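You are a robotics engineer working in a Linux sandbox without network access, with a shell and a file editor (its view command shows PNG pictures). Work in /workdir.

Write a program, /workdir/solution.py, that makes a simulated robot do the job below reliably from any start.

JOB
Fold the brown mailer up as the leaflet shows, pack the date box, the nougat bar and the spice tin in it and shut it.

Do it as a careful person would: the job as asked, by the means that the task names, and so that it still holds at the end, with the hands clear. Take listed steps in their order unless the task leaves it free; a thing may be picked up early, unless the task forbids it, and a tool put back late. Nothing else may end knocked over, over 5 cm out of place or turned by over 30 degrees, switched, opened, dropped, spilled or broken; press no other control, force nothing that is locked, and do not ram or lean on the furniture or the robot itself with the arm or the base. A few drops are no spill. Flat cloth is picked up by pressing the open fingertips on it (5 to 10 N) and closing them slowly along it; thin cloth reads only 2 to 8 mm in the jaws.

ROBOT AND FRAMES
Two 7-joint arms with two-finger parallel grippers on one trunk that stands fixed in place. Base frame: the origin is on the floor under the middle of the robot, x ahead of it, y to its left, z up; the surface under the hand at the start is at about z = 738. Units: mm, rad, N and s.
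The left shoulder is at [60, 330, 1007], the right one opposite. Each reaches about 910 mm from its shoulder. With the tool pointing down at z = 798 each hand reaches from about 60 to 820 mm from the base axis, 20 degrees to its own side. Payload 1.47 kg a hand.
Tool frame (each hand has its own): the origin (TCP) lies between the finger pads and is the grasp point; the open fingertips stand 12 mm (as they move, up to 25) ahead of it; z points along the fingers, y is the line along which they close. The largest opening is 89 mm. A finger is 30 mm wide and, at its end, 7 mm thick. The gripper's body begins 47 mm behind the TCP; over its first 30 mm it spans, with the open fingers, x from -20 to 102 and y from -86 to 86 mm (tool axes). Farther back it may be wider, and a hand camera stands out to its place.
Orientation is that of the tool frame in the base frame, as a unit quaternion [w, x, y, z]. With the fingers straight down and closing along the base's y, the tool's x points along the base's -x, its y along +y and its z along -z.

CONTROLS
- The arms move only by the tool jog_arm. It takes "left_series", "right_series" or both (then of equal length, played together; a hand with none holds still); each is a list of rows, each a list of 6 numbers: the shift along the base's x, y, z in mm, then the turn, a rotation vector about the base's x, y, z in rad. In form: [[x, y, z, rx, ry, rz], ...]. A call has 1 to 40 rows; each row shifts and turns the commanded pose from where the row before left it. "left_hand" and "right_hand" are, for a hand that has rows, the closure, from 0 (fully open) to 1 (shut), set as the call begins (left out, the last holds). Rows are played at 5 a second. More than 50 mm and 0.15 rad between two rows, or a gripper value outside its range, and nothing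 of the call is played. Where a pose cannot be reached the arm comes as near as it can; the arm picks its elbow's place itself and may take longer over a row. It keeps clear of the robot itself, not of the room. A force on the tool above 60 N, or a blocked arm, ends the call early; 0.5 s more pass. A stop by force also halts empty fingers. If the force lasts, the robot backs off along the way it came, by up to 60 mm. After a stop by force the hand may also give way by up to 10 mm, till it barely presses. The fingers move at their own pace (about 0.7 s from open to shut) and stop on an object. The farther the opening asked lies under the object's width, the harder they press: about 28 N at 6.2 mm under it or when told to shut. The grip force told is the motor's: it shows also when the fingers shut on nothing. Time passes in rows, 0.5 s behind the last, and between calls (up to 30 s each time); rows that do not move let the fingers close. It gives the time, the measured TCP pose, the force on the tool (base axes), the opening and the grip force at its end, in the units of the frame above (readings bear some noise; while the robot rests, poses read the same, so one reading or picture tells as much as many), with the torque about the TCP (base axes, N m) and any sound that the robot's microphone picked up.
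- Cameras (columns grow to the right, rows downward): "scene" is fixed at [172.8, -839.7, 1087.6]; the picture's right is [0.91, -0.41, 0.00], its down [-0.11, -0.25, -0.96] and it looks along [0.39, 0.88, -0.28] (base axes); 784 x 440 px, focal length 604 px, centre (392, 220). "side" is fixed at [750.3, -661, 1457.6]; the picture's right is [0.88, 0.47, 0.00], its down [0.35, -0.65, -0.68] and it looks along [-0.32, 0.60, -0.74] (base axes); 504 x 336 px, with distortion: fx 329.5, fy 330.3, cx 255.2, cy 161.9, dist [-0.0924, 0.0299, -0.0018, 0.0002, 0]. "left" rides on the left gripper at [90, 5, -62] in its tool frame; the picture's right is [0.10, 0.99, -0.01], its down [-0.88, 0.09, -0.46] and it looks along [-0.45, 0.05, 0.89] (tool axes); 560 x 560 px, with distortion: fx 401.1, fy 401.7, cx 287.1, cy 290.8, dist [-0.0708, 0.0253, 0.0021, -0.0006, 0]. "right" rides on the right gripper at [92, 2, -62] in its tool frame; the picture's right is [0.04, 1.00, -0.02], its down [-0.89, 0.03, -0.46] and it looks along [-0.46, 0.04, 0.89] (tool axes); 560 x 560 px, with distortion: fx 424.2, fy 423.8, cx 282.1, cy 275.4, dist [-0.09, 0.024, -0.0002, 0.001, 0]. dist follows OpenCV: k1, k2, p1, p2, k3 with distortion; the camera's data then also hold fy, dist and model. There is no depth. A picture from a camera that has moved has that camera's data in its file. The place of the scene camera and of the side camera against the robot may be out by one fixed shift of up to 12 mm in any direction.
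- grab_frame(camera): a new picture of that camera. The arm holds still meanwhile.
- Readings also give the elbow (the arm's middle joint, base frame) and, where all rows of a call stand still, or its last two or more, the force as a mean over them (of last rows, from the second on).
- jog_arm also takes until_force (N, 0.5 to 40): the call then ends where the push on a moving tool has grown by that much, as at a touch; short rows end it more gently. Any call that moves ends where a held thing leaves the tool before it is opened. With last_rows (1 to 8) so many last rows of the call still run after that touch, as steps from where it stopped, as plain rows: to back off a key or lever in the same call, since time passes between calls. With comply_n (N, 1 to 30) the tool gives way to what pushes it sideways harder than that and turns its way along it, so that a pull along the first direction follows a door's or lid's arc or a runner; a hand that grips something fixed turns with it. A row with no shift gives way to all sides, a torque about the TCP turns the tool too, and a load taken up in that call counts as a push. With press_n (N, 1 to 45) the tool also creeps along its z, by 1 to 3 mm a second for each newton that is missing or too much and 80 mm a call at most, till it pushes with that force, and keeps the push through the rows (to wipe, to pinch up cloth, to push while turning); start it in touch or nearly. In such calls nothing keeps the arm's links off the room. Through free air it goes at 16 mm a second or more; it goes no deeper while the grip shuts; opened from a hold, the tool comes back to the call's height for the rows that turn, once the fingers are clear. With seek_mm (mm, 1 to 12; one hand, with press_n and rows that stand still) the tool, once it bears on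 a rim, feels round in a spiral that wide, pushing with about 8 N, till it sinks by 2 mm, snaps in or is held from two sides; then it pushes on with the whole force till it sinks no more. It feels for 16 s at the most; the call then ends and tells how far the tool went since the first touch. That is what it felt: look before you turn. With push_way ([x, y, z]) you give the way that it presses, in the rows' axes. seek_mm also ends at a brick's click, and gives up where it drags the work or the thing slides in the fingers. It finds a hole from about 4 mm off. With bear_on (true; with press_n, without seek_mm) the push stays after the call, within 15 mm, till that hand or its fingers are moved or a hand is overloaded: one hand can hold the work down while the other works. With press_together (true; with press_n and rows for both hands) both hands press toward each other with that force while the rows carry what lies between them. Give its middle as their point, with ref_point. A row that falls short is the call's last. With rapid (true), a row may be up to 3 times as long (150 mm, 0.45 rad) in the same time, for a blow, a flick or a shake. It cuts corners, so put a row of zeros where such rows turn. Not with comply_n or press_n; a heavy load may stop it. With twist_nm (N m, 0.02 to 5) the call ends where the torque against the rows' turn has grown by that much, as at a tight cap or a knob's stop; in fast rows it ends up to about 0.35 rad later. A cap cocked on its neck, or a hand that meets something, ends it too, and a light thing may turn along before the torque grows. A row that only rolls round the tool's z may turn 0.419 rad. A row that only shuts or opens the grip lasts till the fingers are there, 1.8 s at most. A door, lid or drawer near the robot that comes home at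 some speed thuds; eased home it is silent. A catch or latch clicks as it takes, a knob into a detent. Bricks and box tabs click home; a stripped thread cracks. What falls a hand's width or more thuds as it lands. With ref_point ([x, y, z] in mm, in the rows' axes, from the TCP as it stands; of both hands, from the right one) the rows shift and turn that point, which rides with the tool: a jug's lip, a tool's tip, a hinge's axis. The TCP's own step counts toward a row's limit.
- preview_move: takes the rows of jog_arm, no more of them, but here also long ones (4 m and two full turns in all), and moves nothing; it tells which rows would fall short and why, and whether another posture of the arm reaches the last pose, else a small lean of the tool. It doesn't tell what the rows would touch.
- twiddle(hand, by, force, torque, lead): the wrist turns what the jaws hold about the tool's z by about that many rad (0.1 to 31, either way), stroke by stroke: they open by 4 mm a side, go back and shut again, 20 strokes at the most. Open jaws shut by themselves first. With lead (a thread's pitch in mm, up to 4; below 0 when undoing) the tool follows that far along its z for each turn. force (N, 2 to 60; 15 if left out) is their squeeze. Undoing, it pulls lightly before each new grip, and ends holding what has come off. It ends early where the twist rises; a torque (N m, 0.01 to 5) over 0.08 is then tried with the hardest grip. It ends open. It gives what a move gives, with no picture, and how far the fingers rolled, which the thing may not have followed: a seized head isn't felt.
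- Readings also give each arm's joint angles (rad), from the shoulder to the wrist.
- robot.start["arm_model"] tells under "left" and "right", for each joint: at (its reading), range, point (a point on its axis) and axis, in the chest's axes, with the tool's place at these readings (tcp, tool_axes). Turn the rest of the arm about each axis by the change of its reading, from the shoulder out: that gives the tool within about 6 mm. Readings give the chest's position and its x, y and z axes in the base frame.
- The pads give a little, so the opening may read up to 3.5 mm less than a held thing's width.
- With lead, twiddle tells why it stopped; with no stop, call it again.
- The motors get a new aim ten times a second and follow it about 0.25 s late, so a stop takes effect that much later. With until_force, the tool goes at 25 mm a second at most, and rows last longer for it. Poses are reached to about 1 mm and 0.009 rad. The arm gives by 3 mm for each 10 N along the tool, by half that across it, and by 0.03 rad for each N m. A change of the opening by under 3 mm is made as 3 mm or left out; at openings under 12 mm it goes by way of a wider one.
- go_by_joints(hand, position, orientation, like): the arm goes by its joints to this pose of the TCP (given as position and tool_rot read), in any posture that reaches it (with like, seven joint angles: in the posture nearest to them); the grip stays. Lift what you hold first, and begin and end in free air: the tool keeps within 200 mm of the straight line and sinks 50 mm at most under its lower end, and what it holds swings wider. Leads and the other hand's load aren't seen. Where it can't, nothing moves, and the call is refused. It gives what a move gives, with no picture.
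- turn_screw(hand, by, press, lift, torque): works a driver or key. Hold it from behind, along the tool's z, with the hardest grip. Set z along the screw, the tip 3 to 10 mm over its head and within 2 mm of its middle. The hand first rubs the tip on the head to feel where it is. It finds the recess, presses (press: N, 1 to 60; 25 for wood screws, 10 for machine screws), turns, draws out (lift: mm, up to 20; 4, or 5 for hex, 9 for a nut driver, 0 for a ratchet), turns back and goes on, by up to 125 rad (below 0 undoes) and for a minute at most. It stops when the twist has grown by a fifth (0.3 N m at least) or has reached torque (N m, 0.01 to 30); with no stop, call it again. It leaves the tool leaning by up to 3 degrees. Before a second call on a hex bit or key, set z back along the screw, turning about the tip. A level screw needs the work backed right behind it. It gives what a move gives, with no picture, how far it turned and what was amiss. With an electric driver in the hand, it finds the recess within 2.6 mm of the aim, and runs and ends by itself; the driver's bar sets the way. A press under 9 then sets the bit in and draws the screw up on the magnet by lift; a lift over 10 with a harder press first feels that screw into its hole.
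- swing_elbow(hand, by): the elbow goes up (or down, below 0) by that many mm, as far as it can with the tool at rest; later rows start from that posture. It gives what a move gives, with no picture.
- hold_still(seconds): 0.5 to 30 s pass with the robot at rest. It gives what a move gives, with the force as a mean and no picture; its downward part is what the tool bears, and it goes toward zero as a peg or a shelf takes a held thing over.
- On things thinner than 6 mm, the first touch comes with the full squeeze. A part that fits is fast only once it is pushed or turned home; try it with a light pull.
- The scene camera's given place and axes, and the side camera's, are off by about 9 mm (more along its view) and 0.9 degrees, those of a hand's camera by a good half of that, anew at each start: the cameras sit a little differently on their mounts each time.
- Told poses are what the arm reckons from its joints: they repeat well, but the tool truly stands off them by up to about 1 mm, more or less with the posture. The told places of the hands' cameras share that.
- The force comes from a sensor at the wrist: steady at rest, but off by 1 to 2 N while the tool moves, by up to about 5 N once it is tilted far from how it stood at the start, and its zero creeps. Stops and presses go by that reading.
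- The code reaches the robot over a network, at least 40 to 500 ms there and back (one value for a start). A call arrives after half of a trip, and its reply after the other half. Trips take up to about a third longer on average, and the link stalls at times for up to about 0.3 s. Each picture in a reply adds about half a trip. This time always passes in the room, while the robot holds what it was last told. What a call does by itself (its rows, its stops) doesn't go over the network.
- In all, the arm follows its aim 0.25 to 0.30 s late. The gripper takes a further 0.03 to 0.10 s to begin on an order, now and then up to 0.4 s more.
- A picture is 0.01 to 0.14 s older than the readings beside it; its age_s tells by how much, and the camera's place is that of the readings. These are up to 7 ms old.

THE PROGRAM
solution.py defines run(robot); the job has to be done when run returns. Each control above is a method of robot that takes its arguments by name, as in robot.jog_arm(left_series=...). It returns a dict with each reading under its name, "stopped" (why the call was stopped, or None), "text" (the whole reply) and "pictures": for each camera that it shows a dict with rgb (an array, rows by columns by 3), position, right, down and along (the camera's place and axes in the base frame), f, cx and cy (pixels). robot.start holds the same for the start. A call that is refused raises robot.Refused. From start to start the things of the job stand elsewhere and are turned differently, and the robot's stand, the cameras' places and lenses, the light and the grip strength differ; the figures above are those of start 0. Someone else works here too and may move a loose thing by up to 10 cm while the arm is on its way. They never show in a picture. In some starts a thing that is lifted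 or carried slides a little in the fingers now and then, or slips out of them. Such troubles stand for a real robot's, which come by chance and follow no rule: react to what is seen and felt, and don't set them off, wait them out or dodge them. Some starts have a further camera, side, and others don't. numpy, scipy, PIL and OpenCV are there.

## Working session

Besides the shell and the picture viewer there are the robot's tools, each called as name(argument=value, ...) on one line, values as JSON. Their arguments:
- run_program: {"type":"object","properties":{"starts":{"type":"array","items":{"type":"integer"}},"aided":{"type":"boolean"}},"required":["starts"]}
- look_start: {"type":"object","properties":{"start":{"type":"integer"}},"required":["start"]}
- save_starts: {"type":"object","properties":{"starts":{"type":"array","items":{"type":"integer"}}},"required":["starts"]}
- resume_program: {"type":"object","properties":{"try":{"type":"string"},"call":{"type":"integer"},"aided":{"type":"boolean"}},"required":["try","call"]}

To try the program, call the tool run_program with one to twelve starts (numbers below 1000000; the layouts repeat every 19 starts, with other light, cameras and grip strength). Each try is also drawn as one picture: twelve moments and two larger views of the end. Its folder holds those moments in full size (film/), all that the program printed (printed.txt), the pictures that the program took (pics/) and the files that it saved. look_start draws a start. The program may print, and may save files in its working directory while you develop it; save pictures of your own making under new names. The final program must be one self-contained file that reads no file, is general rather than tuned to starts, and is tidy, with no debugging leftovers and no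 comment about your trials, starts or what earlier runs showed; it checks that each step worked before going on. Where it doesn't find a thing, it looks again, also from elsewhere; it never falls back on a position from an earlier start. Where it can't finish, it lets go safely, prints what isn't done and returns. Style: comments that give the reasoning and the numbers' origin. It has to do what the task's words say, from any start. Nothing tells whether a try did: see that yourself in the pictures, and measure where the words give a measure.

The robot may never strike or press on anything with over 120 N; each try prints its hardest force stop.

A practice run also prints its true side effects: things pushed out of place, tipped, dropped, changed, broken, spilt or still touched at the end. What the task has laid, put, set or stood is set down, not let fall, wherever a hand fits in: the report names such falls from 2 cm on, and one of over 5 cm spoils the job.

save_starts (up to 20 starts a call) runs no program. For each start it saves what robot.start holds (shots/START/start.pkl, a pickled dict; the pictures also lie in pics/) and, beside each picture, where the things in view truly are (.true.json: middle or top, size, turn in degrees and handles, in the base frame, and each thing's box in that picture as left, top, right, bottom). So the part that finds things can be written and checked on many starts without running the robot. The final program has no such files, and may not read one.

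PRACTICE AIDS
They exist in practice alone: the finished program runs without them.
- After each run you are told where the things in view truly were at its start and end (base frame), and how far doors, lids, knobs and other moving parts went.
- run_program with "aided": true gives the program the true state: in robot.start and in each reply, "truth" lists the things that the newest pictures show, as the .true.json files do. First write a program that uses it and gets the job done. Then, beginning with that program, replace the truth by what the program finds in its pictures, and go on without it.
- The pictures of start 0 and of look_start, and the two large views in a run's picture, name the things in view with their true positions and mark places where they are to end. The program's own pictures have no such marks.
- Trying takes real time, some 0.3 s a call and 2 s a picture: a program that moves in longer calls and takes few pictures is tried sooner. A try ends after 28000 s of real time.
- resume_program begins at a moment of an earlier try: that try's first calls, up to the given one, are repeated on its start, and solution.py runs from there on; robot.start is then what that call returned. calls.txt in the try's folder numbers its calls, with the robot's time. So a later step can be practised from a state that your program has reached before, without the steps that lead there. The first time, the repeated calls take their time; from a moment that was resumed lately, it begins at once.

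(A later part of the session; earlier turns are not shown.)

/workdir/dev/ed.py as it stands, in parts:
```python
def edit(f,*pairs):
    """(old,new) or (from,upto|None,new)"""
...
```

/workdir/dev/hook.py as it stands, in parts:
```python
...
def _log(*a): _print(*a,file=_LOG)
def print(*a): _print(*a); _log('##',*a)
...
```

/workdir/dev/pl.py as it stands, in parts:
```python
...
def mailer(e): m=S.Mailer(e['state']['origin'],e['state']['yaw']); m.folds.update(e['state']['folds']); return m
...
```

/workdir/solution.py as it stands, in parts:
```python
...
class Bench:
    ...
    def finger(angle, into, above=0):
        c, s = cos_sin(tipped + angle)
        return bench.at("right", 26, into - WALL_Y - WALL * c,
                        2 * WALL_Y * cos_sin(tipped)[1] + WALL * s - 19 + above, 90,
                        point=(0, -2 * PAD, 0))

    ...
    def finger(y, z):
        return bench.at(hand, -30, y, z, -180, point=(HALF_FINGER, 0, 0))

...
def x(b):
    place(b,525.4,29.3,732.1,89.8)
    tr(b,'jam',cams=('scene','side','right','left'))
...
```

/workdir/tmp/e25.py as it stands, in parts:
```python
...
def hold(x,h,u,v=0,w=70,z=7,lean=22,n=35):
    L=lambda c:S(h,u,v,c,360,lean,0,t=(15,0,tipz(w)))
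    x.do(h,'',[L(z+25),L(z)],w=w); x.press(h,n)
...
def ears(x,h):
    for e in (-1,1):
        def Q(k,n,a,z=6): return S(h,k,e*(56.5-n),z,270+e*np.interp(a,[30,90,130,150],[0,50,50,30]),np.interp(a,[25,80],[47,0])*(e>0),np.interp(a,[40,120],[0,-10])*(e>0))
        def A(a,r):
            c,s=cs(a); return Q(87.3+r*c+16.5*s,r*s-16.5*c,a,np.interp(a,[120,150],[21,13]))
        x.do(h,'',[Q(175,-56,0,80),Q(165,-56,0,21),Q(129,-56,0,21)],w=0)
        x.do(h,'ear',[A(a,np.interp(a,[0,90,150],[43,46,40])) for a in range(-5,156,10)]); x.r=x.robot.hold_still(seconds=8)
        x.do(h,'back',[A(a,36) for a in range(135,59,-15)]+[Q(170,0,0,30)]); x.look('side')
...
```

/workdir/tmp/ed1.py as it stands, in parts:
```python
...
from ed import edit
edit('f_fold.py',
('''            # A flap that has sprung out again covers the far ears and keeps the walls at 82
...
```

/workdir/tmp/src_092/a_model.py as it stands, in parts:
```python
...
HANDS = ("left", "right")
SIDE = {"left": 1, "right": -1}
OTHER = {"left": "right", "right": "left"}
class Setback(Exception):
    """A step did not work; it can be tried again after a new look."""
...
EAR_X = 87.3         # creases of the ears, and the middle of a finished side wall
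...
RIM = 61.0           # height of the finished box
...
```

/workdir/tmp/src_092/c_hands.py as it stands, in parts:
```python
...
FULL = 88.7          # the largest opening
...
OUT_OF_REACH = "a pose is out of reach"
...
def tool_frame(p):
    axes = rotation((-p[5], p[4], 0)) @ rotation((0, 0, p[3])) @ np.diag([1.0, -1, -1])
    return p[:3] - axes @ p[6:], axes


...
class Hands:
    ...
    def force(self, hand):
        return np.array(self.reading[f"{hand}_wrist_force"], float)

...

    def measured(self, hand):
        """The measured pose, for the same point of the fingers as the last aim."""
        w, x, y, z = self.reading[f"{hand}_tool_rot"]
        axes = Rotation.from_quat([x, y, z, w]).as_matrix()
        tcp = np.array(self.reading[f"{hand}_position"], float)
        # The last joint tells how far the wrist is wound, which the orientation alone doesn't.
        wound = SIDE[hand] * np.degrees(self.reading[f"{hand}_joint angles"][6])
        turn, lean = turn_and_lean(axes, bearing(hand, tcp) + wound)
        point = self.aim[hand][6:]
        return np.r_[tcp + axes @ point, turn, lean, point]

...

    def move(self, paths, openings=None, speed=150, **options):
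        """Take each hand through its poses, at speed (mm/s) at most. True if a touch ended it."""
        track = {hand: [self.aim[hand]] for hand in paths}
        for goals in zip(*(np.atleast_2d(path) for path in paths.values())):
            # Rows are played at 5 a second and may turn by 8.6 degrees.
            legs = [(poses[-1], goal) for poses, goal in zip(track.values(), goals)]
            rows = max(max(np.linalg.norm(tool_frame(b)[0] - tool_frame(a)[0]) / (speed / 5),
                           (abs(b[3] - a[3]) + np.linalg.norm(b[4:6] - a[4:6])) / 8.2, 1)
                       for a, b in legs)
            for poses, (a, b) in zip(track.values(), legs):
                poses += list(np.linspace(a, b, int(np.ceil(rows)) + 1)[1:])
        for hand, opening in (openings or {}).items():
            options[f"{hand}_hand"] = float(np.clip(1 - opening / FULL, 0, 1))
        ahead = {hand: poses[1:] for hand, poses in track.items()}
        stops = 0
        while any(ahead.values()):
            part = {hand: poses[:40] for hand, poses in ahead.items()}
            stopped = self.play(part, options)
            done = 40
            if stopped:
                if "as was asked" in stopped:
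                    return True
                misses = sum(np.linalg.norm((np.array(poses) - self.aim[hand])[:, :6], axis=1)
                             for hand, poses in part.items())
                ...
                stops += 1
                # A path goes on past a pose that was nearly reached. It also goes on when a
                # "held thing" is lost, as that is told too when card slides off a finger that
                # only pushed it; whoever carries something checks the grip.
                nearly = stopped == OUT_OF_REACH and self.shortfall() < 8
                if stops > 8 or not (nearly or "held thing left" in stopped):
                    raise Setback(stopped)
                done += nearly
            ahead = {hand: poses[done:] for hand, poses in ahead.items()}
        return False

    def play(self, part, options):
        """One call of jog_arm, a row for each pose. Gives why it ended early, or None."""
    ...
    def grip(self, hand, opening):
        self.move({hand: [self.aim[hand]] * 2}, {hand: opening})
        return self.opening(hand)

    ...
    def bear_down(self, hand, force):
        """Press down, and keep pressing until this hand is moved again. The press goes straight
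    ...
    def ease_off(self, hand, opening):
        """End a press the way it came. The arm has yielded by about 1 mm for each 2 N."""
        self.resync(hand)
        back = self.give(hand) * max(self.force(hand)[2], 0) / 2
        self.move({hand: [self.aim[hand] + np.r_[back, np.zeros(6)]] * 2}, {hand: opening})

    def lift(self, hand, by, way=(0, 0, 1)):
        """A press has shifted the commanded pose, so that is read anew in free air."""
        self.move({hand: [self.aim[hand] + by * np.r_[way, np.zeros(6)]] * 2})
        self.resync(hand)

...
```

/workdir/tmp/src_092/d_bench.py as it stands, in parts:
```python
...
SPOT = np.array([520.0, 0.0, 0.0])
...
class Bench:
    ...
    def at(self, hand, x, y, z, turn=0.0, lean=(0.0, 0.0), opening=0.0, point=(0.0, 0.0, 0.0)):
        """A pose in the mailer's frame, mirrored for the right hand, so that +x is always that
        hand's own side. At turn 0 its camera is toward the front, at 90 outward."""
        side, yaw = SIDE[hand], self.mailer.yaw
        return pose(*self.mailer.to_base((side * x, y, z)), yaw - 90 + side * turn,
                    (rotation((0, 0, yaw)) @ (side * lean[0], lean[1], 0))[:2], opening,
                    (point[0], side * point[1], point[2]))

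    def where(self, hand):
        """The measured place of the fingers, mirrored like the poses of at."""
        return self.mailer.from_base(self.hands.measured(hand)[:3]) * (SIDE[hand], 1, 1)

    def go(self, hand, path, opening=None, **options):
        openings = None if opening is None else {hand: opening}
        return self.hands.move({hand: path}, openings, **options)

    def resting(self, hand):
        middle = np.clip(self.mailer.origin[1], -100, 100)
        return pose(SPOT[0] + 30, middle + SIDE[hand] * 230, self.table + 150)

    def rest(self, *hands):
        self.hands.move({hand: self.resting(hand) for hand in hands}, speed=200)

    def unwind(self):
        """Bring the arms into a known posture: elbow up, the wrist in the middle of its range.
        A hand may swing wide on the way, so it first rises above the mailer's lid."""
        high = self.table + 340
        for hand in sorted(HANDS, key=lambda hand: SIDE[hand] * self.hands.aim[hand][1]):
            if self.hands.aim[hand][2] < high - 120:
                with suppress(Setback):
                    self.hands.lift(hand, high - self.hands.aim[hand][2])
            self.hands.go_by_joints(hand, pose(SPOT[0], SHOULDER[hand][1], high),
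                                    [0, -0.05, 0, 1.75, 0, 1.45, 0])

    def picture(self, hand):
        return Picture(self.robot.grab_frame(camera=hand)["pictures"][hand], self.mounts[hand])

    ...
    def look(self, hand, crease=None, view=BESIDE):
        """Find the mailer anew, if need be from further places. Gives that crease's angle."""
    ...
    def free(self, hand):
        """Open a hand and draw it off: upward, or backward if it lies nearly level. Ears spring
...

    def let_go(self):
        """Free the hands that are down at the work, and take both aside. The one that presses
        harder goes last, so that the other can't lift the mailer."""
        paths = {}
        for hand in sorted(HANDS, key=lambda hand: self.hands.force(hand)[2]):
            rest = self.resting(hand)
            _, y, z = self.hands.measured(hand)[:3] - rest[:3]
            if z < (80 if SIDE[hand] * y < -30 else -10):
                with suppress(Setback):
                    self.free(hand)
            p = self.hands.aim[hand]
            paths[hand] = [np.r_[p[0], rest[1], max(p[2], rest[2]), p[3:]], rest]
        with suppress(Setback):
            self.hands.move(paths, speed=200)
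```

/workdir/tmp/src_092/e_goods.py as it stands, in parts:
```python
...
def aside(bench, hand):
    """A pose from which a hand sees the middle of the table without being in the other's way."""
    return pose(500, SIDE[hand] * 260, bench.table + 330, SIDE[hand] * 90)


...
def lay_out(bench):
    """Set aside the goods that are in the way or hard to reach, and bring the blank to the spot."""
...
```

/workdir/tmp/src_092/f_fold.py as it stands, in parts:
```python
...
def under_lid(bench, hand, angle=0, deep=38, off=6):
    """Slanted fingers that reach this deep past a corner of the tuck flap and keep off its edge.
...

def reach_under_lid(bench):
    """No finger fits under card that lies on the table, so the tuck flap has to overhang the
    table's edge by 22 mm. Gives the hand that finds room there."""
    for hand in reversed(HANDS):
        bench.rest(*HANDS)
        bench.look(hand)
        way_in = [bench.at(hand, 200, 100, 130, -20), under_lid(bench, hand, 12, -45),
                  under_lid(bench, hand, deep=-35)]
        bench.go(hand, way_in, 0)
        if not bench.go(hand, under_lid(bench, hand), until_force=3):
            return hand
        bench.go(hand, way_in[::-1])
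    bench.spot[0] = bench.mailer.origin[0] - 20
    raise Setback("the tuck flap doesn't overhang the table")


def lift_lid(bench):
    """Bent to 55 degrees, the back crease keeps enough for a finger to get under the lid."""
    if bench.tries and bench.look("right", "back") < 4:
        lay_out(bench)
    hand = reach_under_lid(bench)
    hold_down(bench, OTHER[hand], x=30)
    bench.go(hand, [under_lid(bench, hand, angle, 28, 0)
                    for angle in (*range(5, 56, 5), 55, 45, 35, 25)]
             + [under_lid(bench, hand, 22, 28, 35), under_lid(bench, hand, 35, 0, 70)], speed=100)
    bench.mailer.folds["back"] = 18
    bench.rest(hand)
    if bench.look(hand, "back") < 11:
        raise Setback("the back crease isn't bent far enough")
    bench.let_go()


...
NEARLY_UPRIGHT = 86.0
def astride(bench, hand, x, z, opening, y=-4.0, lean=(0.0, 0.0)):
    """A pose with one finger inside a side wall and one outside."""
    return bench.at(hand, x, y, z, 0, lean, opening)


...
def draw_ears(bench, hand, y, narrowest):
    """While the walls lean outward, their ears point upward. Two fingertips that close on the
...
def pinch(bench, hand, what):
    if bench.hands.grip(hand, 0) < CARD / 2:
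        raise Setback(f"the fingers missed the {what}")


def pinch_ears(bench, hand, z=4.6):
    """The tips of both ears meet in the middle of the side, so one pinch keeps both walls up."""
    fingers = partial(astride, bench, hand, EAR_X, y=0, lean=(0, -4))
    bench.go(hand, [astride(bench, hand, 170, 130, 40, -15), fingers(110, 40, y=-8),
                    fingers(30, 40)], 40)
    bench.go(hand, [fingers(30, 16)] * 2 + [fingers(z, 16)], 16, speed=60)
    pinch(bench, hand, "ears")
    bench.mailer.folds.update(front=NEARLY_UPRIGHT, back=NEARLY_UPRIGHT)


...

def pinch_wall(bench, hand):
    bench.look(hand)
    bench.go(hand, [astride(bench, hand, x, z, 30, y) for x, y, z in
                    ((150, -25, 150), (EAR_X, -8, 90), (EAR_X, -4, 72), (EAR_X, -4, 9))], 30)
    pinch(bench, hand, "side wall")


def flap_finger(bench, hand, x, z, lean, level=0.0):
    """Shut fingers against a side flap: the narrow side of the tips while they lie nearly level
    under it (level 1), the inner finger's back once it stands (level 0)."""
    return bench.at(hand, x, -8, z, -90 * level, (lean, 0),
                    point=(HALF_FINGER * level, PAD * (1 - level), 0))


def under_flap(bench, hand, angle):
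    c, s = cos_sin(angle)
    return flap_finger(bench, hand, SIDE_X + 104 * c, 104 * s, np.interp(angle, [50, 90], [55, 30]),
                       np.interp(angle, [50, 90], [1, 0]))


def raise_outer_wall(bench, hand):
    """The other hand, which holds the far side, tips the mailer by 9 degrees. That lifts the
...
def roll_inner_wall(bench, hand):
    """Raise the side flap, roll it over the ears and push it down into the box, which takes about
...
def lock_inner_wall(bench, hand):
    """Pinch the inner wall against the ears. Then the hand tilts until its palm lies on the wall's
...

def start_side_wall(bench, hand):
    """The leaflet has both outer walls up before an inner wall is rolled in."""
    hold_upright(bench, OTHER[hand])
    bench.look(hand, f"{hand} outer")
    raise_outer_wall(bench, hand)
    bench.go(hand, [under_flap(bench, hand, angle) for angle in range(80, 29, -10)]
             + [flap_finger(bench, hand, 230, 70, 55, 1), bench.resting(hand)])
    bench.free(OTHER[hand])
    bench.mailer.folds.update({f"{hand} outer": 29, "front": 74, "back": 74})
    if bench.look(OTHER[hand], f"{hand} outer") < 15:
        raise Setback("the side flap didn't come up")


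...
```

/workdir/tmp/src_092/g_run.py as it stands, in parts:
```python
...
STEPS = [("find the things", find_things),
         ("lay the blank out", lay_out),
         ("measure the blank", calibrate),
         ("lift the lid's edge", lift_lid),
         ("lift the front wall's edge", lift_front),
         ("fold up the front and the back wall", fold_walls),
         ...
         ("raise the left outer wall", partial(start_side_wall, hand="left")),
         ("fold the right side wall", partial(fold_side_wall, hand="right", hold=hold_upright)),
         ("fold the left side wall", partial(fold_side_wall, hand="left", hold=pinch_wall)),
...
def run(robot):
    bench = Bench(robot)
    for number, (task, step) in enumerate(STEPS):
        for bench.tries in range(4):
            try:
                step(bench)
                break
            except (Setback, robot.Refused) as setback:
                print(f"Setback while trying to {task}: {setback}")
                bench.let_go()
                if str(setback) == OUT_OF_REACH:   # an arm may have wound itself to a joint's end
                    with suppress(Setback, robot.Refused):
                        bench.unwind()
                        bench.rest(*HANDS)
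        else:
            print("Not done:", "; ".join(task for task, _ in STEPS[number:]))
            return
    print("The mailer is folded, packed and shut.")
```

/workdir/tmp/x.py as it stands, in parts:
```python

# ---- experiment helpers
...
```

```bash
cd /workdir && cat > tmp/e.py <<'E'
import sys; sys.path.insert(0,'dev')
from ed import edit
edit('c_hands.py',
('''    def measured(self, hand):
''','''    def joints(self, hand):
        return self.reading[f"{hand}_joint angles"]

    def measured(self, hand):
'''),
('''np.degrees(self.reading[f"{hand}_joint angles"][6])''','''np.degrees(self.joints(hand)[6])'''),
('''    def move(self, paths''','''        stops = 0
''','''    def rows(self, paths, speed):
        """The paths cut into rows. These are played at 5 a second and may turn by 8.6 degrees."""
        track = {hand: [self.aim[hand]] for hand in paths}
        for goals in zip(*(np.reshape(path, (-1, 9)) for path in paths.values())):
            legs = [(poses[-1], goal) for poses, goal in zip(track.values(), goals)]
            rows = max(max(np.linalg.norm(tool_frame(b)[0] - tool_frame(a)[0]) / (speed / 5),
                           (abs(b[3] - a[3]) + np.linalg.norm(b[4:6] - a[4:6])) / 8.2, 1)
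                       for a, b in legs)
            for poses, (a, b) in zip(track.values(), legs):
                poses += list(np.linspace(a, b, int(np.ceil(rows)) + 1)[1:])
        return {hand: poses[1:] for hand, poses in track.items()}

    def move(self, paths, openings=None, speed=150, **options):
        """Take each hand through its poses, at speed (mm/s) at most. True if a touch ended it."""
        for hand, opening in (openings or {}).items():
            options[f"{hand}_hand"] = float(np.clip(1 - opening / FULL, 0, 1))
        ahead = self.rows(paths, speed)
'''),
('''            ahead = {hand: poses[done:] for hand, poses in ahead.items()}
''','''            ahead = {hand: poses[done:] for hand, poses in ahead.items()}
            if stopped:
                ahead = self.rows(ahead, 240)   # the way back to the path may be over 50 mm long
'''))
edit('d_bench.py',
('''    def unwind(self):
        """Bring the arms into''','''    def unwind(self, *hands):
        """Bring arms into'''),
('''sorted(HANDS, key=lambda hand: SIDE[hand] * self.hands.aim[hand][1]):
            if self.hands.aim[hand][2] < high - 120:''','''sorted(hands, key=lambda hand: SIDE[hand] * self.hands.aim[hand][1]):
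            if self.hands.aim[hand][2] < high - 60:'''),
('''    def picture(self, hand):
''','''    def straighten(self, beyond=1.2):
        """An elbow drifts sideways as its hand works, until the arm's first joint is at its end.
        Unwind and rest the arms in which that joint is beyond this angle."""
        wound = [hand for hand in HANDS if abs(self.hands.joints(hand)[0]) >= beyond]
        with suppress(Setback, self.robot.Refused):
            self.unwind(*wound)
            self.rest(*wound)

    def picture(self, hand):
'''),
('''    def let_go(self):
        """Free the hands that are down at the work, and take both aside. The one that presses
        harder goes last, so that the other can't lift the mailer."""
''','''    def let_go(self, last=None):
        """Free the hands that are down at the work, and take both aside. Unless told otherwise,
        the one that presses harder goes last, so that the other can't lift the mailer."""
'''),
('''key=lambda hand: self.hands.force(hand)[2]):''','''key=lambda hand: (hand == last, self.hands.force(hand)[2])):'''))
edit('e_goods.py',('bench.unwind()','bench.unwind(*HANDS)'))
edit('g_run.py',
('''                if str(setback) == OUT_OF_REACH:''','''        else:
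''','''                if str(setback) == OUT_OF_REACH:
                    bench.straighten(beyond=0)
'''),
('''            return
    print("The mailer''','''            return
        bench.straighten()
    print("The mailer'''))
edit('f_fold.py',
('def reach_under_lid','''    hand = reach_under_lid(bench)
''','''def reach_under_lid(bench):
    """No finger fits under card that lies on the table, so the blank is drawn nearer until the
    tuck flap overhangs the table's edge by 22 mm. Gives the hand that finds room there."""
    while True:
        for hand in reversed(HANDS):
            bench.straighten()
            bench.rest(*HANDS)
            bench.look(hand)
            way_in = [bench.at(hand, 200, 100, 130, -20), under_lid(bench, hand, 12, -45),
                      under_lid(bench, hand, deep=-35)]
            bench.go(hand, way_in, 0)
            if not bench.go(hand, under_lid(bench, hand), until_force=3):
                return hand
            bench.go(hand, way_in[::-1])
        if bench.mailer.origin[0] < SPOT[0] - 50:
            raise Setback("the tuck flap doesn't overhang the table")
        bench.spot[0] = bench.mailer.origin[0] - 20
        bench.straighten()
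        lay_out(bench)


def lift_lid(bench):
    """Bent to 55 degrees, the back crease keeps enough for a finger to get under the lid."""
'''),
('def pinch_ears','def pinch_wall','''def pinch_ears(bench, hand, y=0.0, z=4.6):
    """The tips of both ears meet in the middle of the side, so one pinch keeps both walls up."""
    fingers = partial(astride, bench, hand, EAR_X, y=y, lean=(0, -4))
    if bench.where(hand)[2] > RIM:
        bench.go(hand, [astride(bench, hand, 170, 130, 40, -15), fingers(110, 40, y=-8),
                        fingers(30, 40)], 40)
        bench.go(hand, [fingers(30, 16)] * 2, 16)
    bench.go(hand, fingers(z, 16), speed=60)
    pinch(bench, hand, "ears")
    bench.mailer.folds.update(front=NEARLY_UPRIGHT, back=NEARLY_UPRIGHT)


def hold_upright(bench, hand):
    """The other hand draws the walls upright for this one to hold, and sees how they stand. Each
    mm that it is off the middle tilts them by 1.7 degrees, and each mm of its opening by 0.45."""
    other = OTHER[hand]
    y, narrowest = 0.0, 28.0
    for _ in range(6):
        if bench.where(hand)[2] < RIM:   # it stays down, as it could take the loose mailer along
            bench.hands.ease_off(hand, 16)
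            bench.hands.lift(hand, 3)
            bench.mailer.folds.update(front=74, back=74)
        bench.look(other, "back")
        draw_ears(bench, other, y, narrowest)
        pinch_ears(bench, hand)
        bench.hands.lift(other, 80)
        bench.look(other)
        front, back = (bench.mailer.folds[wall] - NEARLY_UPRIGHT for wall in ("front", "back"))
        if max(abs(front), abs(back)) < 2.5:
            return
        y = np.clip(y + (front - back) / 2 / 1.7, -3, 3)
        narrowest = np.clip(narrowest + (front + back) / 2 / 0.45, 16, 42)
    raise Setback("the front and the back wall don't stand upright")


'''),
('def start_side_wall','''

# ----''','''def bend_outer_wall(bench, hand):
    """Raised once, a side flap stays high enough for the fingers to get under it."""
    bench.look(hand, f"{hand} outer")
    raise_outer_wall(bench, hand)
    bench.go(hand, [under_flap(bench, hand, angle) for angle in range(80, 29, -10)]
             + [flap_finger(bench, hand, 230, 70, 55, 1), bench.resting(hand)])
    bench.mailer.folds[f"{hand} outer"] = 35


def start_side_wall(bench, hand):
    """The leaflet has both outer walls up before an inner wall is rolled in."""
    hold_upright(bench, OTHER[hand])
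    bend_outer_wall(bench, hand)
    bench.free(OTHER[hand])
    bench.mailer.folds.update(front=74, back=74)
    if bench.look(OTHER[hand], f"{hand} outer") < 15:
        raise Setback("the side flap didn't come up")


def hold_ears(bench, hand):
    """Hold the walls upright for the first side wall. An ear can slide out of the fingers while
    they tip the mailer, so that is done beforehand, and the walls are looked at again."""
    other = OTHER[hand]
    if bench.mailer.folds[f"{other} inner"]:
        # A side flap that has sprung out again covers the far ears. The near ones, pinched
        # 10 mm higher and pressed down, turn the walls by the 12 degrees that are missing.
        back, front = (bench.look(other, wall) for wall in ("back", "front"))
        pinch_ears(bench, hand, np.clip((front - back) / 4, -4, 4), 14.5)
        bench.hands.bear_down(hand, 20)
        return
    hold_upright(bench, hand)
    bend_outer_wall(bench, other)
    if min(bench.look(other, wall) for wall in ("back", "front")) < NEARLY_UPRIGHT - 3.5:
        hold_upright(bench, hand)


def fold_side_wall(bench, hand, hold):
    """The new wall is held while the other hand lets go, so that the mailer can't cling to it."""
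    hold(bench, OTHER[hand])
    roll_inner_wall(bench, hand)
    lock_inner_wall(bench, hand)
    bench.hands.grip(hand, 0)
    bench.let_go(last=hand)
'''))
edit('g_run.py',('hold=hold_upright','hold=hold_ears'))
E
python tmp/e.py && cat > tmp/x1.py <<'E'
_he=hold_ears
def he(b,h):
    _he(b,h); _log('## forced re-hold'); hold_upright(b,h)
STEPS[9]=('x',partial(fold_side_wall,hand='right',hold=he))
E
cat dev/xp.py tmp/x1.py > tmp/x.py; dev/mk first=9 last=10 tries=2 run=092_start129 extra=tmp/x.py
```

```text
resume at call 418
```

resume_program(try="092_start129", call=418, aided=true)

```text
start 129: the program ran to its end; ended at 1017 s after 108 calls; force stops 0; side effects: none; picture: runs/094_start129/film.png
truly, at the start (base frame, mm): brown mailer middle [510.0, -46.0, 748.0], turned -64.0 degrees; date box middle [406.0, 309.0, 756.0], turned -52.0 degrees; brown mailer inside top [513.0, -45.0, 750.0], turned -64.0 degrees; nougat bar middle [736.0, -181.0, 755.0], turned -129.0 degrees; spice tin middle [538.0, -383.0, 756.0], turned -127.0 degrees; brown mailer right front ear middle [483.0, -184.0, 748.0], turned to -0.0 degrees (shut 90.0, open 0.0); brown mailer right inner wall middle [590.0, -212.0, 748.0], turned to 0.0 degrees (shut 90.0, open 0.0); brown mailer right wall top middle [576.0, -184.0, 748.0], turned to 0.0 degrees (shut 90.0, open 0.0); brown mailer right outer wall middle [562.0, -154.0, 748.0], turned to -0.0 degrees (shut 90.0, open 0.0); brown mailer left inner wall middle [430.0, 119.0, 748.0], turned to 0.0 degrees (shut 90.0, open 0.0); brown mailer left wall top middle [443.0, 91.0, 748.0], turned to 0.0 degrees (shut 90.0, open 0.0); brown mailer left outer wall middle [458.0, 62.0, 748.0], turned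 to -0.0 degrees (shut 90.0, open 0.0); brown mailer front wall middle [433.0, -83.0, 748.0], turned to 0.0 degrees (shut 90.0, open 0.0); brown mailer left back ear middle [537.0, 91.0, 748.0], turned to 0.0 degrees (shut 90.0, open 0.0); brown mailer right back ear middle [634.0, -111.0, 748.0], turned to 0.0 degrees (shut 90.0, open 0.0); brown mailer left front ear middle [385.0, 18.0, 748.0], turned to -0.0 degrees (shut 90.0, open 0.0)
truly, at the end (base frame, mm): brown mailer middle [519.0, 29.0, 748.0], turned 88.0 degrees; date box middle [405.0, 320.0, 756.0], turned -135.0 degrees; brown mailer inside top [515.0, 29.0, 750.0], turned 88.0 degrees; nougat bar middle [710.0, -250.0, 755.0], turned -135.0 degrees; spice tin middle [538.0, -383.0, 756.0], turned -127.0 degrees; brown mailer right lid wing middle [464.0, 132.0, 862.0], turned to 0.0 degrees (shut 90.0, open 0.0); brown mailer left lid wing middle [456.0, -69.0, 862.0], turned to -0.4 degrees (shut 90.0, open 0.0); brown mailer right wall top middle [523.0, 117.0, 806.0], turned to 88.4 degrees (shut 90.0, open 0.0); brown mailer left wall top middle [516.0, -59.0, 806.0], turned to 88.9 degrees (shut 90.0, open 0.0); brown mailer right outer wall middle [523.0, 120.0, 777.0], turned to 89.5 degrees (shut 90.0, open 0.0); brown mailer left front ear middle [548.0, -60.0, 776.0], turned to 89.5 degrees (shut 90.0, open 0.0); brown mailer left outer wall middle [516.0, -62.0, 777.0], turned to 89.5 degrees (shut 90.0, open 0.0); brown mailer right front ear middle [555.0, 115.0, 776.0], turned to 89.5 degrees (shut 90.0, open 0.0); brown mailer right inner wall middle [523.0, 113.0, 778.0], turned to 90.9 degrees (shut 90.0, open 0.0); brown mailer left inner wall middle [516.0, -55.0, 778.0],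 turned to 90.4 degrees (shut 90.0, open 0.0); brown mailer right back ear middle [491.0, 118.0, 776.0], turned to 89.5 degrees (shut 90.0, open 0.0)
truly, parts that move: brown mailer right front ear turns from 90 (shut) to 0 (open) degrees: -0 at the start, -0.3 to 155.7 on the way, 89.5 at the end; brown mailer right inner wall turns from 90 (shut) to 0 (open) degrees: 0 at the start, 0 to 109.3 on the way, 90.9 at the end; brown mailer right wall top turns from 90 (shut) to 0 (open) degrees: 0 at the start, -0.3 to 98.2 on the way, 88.4 at the end; brown mailer right outer wall turns from 90 (shut) to 0 (open) degrees: -0 at the start, -0.3 to 89.9 on the way, 89.5 at the end; brown mailer left inner wall turns from 90 (shut) to 0 (open) degrees: 0 at the start, 0 to 110.1 on the way, 90.4 at the end; brown mailer left wall top turns from 90 (shut) to 0 (open) degrees: 0 at the start, -0.3 to 97.1 on the way, 88.9 at the end; brown mailer left outer wall turns from 90 (shut) to 0 (open) degrees: -0 at the start, -0 to 90.2 on the way, 89.5 at the end; brown mailer front wall turns from 90 (shut) to 0 (open) degrees: 0 at the start, 0 to 121.3 on the way, 87.2 at the end
The mailer is folded, packed and shut.
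```

```bash
cd /workdir && dev/st 094 9 0 170 | grep -v "/look" | sed -E 's/ t[0-9]+ / /; s/sh\[[^]]*\]//' | grep -v -E "draw_ears|roll_inner" | cut -c1-150
```

```text
== 9 x (try 0) call 418 t834
@420 look [516.6 13.2 746.9 88.6] err[0.6 -0.0 -0.1]  F=73 B=73 LO=38(41)
 425 pinch_ears:1342 L[87.2 -0.1 30.7]F[-1 -0 -0]w40.0/0 
 426 pinch_ears:1344 L[87.4 0.2 30.2]F[-1 -0 0]w16.1/0.1 
 427 pinch_ears:1345 L[87.4 -0.7 6.3]F[-0 0 4]w16.1/0.4 
 428 pinch:1334/grip L[87.5 -0.2 5.8]F[0 -1 2]w2.8/25 
 429 hold_upright:1363/lift R[-87.5 -0.7 129.6]F[-0 -0 0]w28.8/0.1 
@431 look [516.0 13.7 746.9 89.0] err[0.3 -0.4 -0.1]  F=84(84) B=82(82) LO=38(28)
 432 ease_off:589 L[86.5 -1.9 5.9]F[-1 0 1]w16.1/0 
 433 hold_upright:1358/lift L[86.7 -1.6 8.9]F[-0 -0 0]w16.1/0.1 
@435 look [517.5 19.7 746.9 88.9] err[0.8 -0.4 -0.2]  F=73(72) B=73(73) LO=38(29)
 440 pinch_ears:1345 L[86.3 -0.2 6.0]F[-2 -0 2]w16.1/0 
 441 pinch:1334/grip L[87.9 -0.4 6.1]F[0 0 2]w3.1/25 
 442 hold_upright:1363/lift R[-87.6 0.4 126.2]F[-0 -1 0]w23.2/0.1 
@444 look [516.4 19.7 746.9 88.8] err[0.1 -0.4 -0.2]  F=88(88) B=86(87) LO=38(28)
@446 look [516.6 19.8 746.9 88.8] err[0.3 -0.2 -0.2]  F=88(88) B=86(87) LO=38(28)
 447 raise_outer_wall:1399 R[-236.6 -7.3 16.9]F[1 -1 0]w0.0/22 
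 448 raise_outer_wall:1402 L[87.6 -0.6 6.1]F[-1 0 1]w2.8/25 
 449 raise_outer_wall:1403 R[-198.3 -7.0 15.9]F[1 -1 -0]w0.0/23 
 450 raise_outer_wall:1404 L[86.8 -1.6 5.9]F[-0 -0 2]w3.1/25 R[-188.8 -6.9 39.3]F[1 -1 -2]w0.0/22 
 451 raise_outer_wall:1405/bear_down L[87.2 -1.1 5.8]F[-1 -0 14]w2.8/25 
 452 raise_outer_wall:1406 L[87.8 -1.0 5.2]F[-1 -1 13]w3.1/25 R[-95.8 -7.0 101.2]F[-1 -0 0]w0.0/22 
 453 bend_outer_wall:1469 L[87.9 -0.7 4.5]F[-0 1 15]w2.8/26 R[-228.5 -37.1 149.5]F[-0 -0 0]w0.0/23 
@455 look [516.7 21.2 746.9 89.2] err[0.4 0.2 0.2]  F=90(90) B=88(89) LO=38(26) RO=35
@457 look [517.5 20.5 746.9 89.1] err[1.1 -0.6 0.1]  F=92(90) B=88(89) LO=38(26) RO=35
## forced re-hold
 458 ease_off:589 L[87.0 -0.6 4.4]F[-1 0 5]w16.1/0 
 459 hold_upright:1358/lift L[87.3 0.1 5.0]F[-1 -1 2]w16.1/0.1 
@461 look [517.8 27.4 746.9 89.6] err[1.2 -0.5 -0.1]  F=73(72) B=73(74) LO=38(25) RO=35
 466 pinch_ears:1345 L[86.4 1.2 5.5]F[-2 0 2]w16.1/0 
 467 pinch:1334/grip L[88.5 0.2 5.6]F[1 -0 3]w3.1/25 
 468 hold_upright:1363/lift R[-86.7 1.2 128.3]F[-0 -0 0]w26.7/0.2 
@470 look [516.3 28.0 746.9 89.5] err[1.0 -0.4 -0.0]  F=85(84) B=85(86) LO=38(28) RO=35
@472 look [515.7 27.8 746.9 89.4] err[0.4 -0.5 -0.1]  F=85(84) B=85(86) LO=38(28) RO=42
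 473 raise_outer_wall:1399 R[-235.5 -8.3 16.5]F[1 -0 0]w0.0/23 
 474 raise_outer_wall:1403 R[-198.2 -8.0 15.4]F[1 -1 0]w0.0/22 
 475 raise_outer_wall:1404 L[86.5 -1.3 5.4]F[-1 -0 2]w3.1/25 R[-188.8 -7.6 39.2]F[1 -1 0]w0.0/22 
 476 raise_outer_wall:1405/bear_down L[86.6 -1.4 5.2]F[-1 -2 15]w3.1/24 
 477 raise_outer_wall:1406 L[87.0 -0.9 4.7]F[-1 -0 15]w3.1/24 R[-95.9 -7.9 99.9]F[-1 -0 0]w0.0/23 
 484 lock_inner_wall:1443 L[87.8 -1.3 4.1]F[0 -2 15]w3.1/25 R[-85.7 -4.4 7.8]F[2 0 0]w9.3/28 
 485 lock_inner_wall:1451/grip L[87.7 -1.1 3.9]F[-0 -2 13]w3.1/26 R[-86.2 -4.4 7.4]F[-0 -0 0]w13.3/0.1 
 486 lock_inner_wall:1453 L[87.0 -0.7 3.7]F[-1 1 15]w3.1/25 R[-87.0 34.0 27.0]F[2 0 -0]w13.3/0.1 
 487 lock_inner_wall:1454 L[87.8 -1.2 3.7]F[-1 -3 13]w3.1/25 R[-84.8 28.5 14.6]F[1 1 2]w13.3/0.1 heard: click, click | stopped in row 13 (right hand):
 488 lock_inner_wall:1455 L[86.8 -0.9 3.3]F[-1 -1 14]w3.1/25 R[-88.0 -4.0 22.1]F[0 -0 0]w13.3/0 
 489 fold_side_wall:1506/grip L[86.7 -1.0 3.3]F[-1 1 15]w3.1/26 R[-87.2 -3.0 21.8]F[2 1 0]w9.6/28 
 490 ease_off:589 L[85.1 -0.7 3.9]F[-3 -1 3]w21.1/0 
 491 free:743/lift L[86.8 0.2 17.3]F[-0 0 0]w20.8/0.1 
 492 free:744/grip L[86.8 0.2 18.3]F[-1 -0 -0]w38.8/0.1 
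 493 free:743/lift L[87.2 0.4 34.5]F[-1 -0 -0]w38.8/0 
 494 free:744/grip L[87.2 0.1 37.8]F[-1 -0 -0]w60.8/0 
 495 free:746/lift L[87.0 -0.1 96.1]F[-0 -0 0]w60.8/0 
 496 ease_off:589 R[-87.8 -3.7 22.1]F[-0 -1 0]w27.3/0 
 497 free:746/lift R[-87.5 -3.2 111.2]F[-0 -0 0]w27.6/0 
 498 let_go:761 L[231.0 -32.4 153.4]F[-1 -0 0]w60.8/0 R[-230.5 -37.1 149.0]F[-0 -0 0]w27.6/0.1 
```

```bash
cd /workdir
dev/mk final; awk 'length>100{print FILENAME": "FNR": "$0}' src/*.py; python - <<'E'
import ast,re
s=open('/workdir/solution.py').read(); t=ast.parse(s)
names=[]
for n in ast.walk(t):
    if isinstance(n,(ast.FunctionDef,ast.ClassDef)): names.append(n.name)
    if isinstance(n,(ast.Import,ast.ImportFrom)): names+=[a.asname or a.name for a in n.names]
for n in t.body:
    if isinstance(n,ast.Assign): names+=[x.id for y in n.targets for x in ast.walk(y) if isinstance(x,ast.Name)]
print([n for n in set(names) if len(re.findall(r'\b'+n+r'\b',s))<2])
E
```

```text
src/b_vision.py: 35:         pink = self.likeness["nougat bar"] > np.median(self.likeness["nougat bar"][bluest]) / 2 + 0.12
src/e_goods.py: 184:                for yaw in np.linspace(mailer.yaw, SPOT_YAW, int(abs(SPOT_YAW - mailer.yaw) / 5) + 2)]
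src/f_fold.py: 280:     bench.go(hand, [bench.at(hand, 230, -8, 140, 0, (20, 0)), flap_finger(bench, hand, 232, 60, 55, 1),
src/f_fold.py: 417:     bench.go(hand, [bench.at(hand, 210, 0, 200, -40, (30, 0)), fingers(85), fingers(55), fingers(0)],
src/g_run.py: 59:         return (-19, CARD) if dates > AT_THE_BACK else (np.clip(dates, -25, 12), CARD + GOODS_HEIGHT)
['run', 'NAMES']
```

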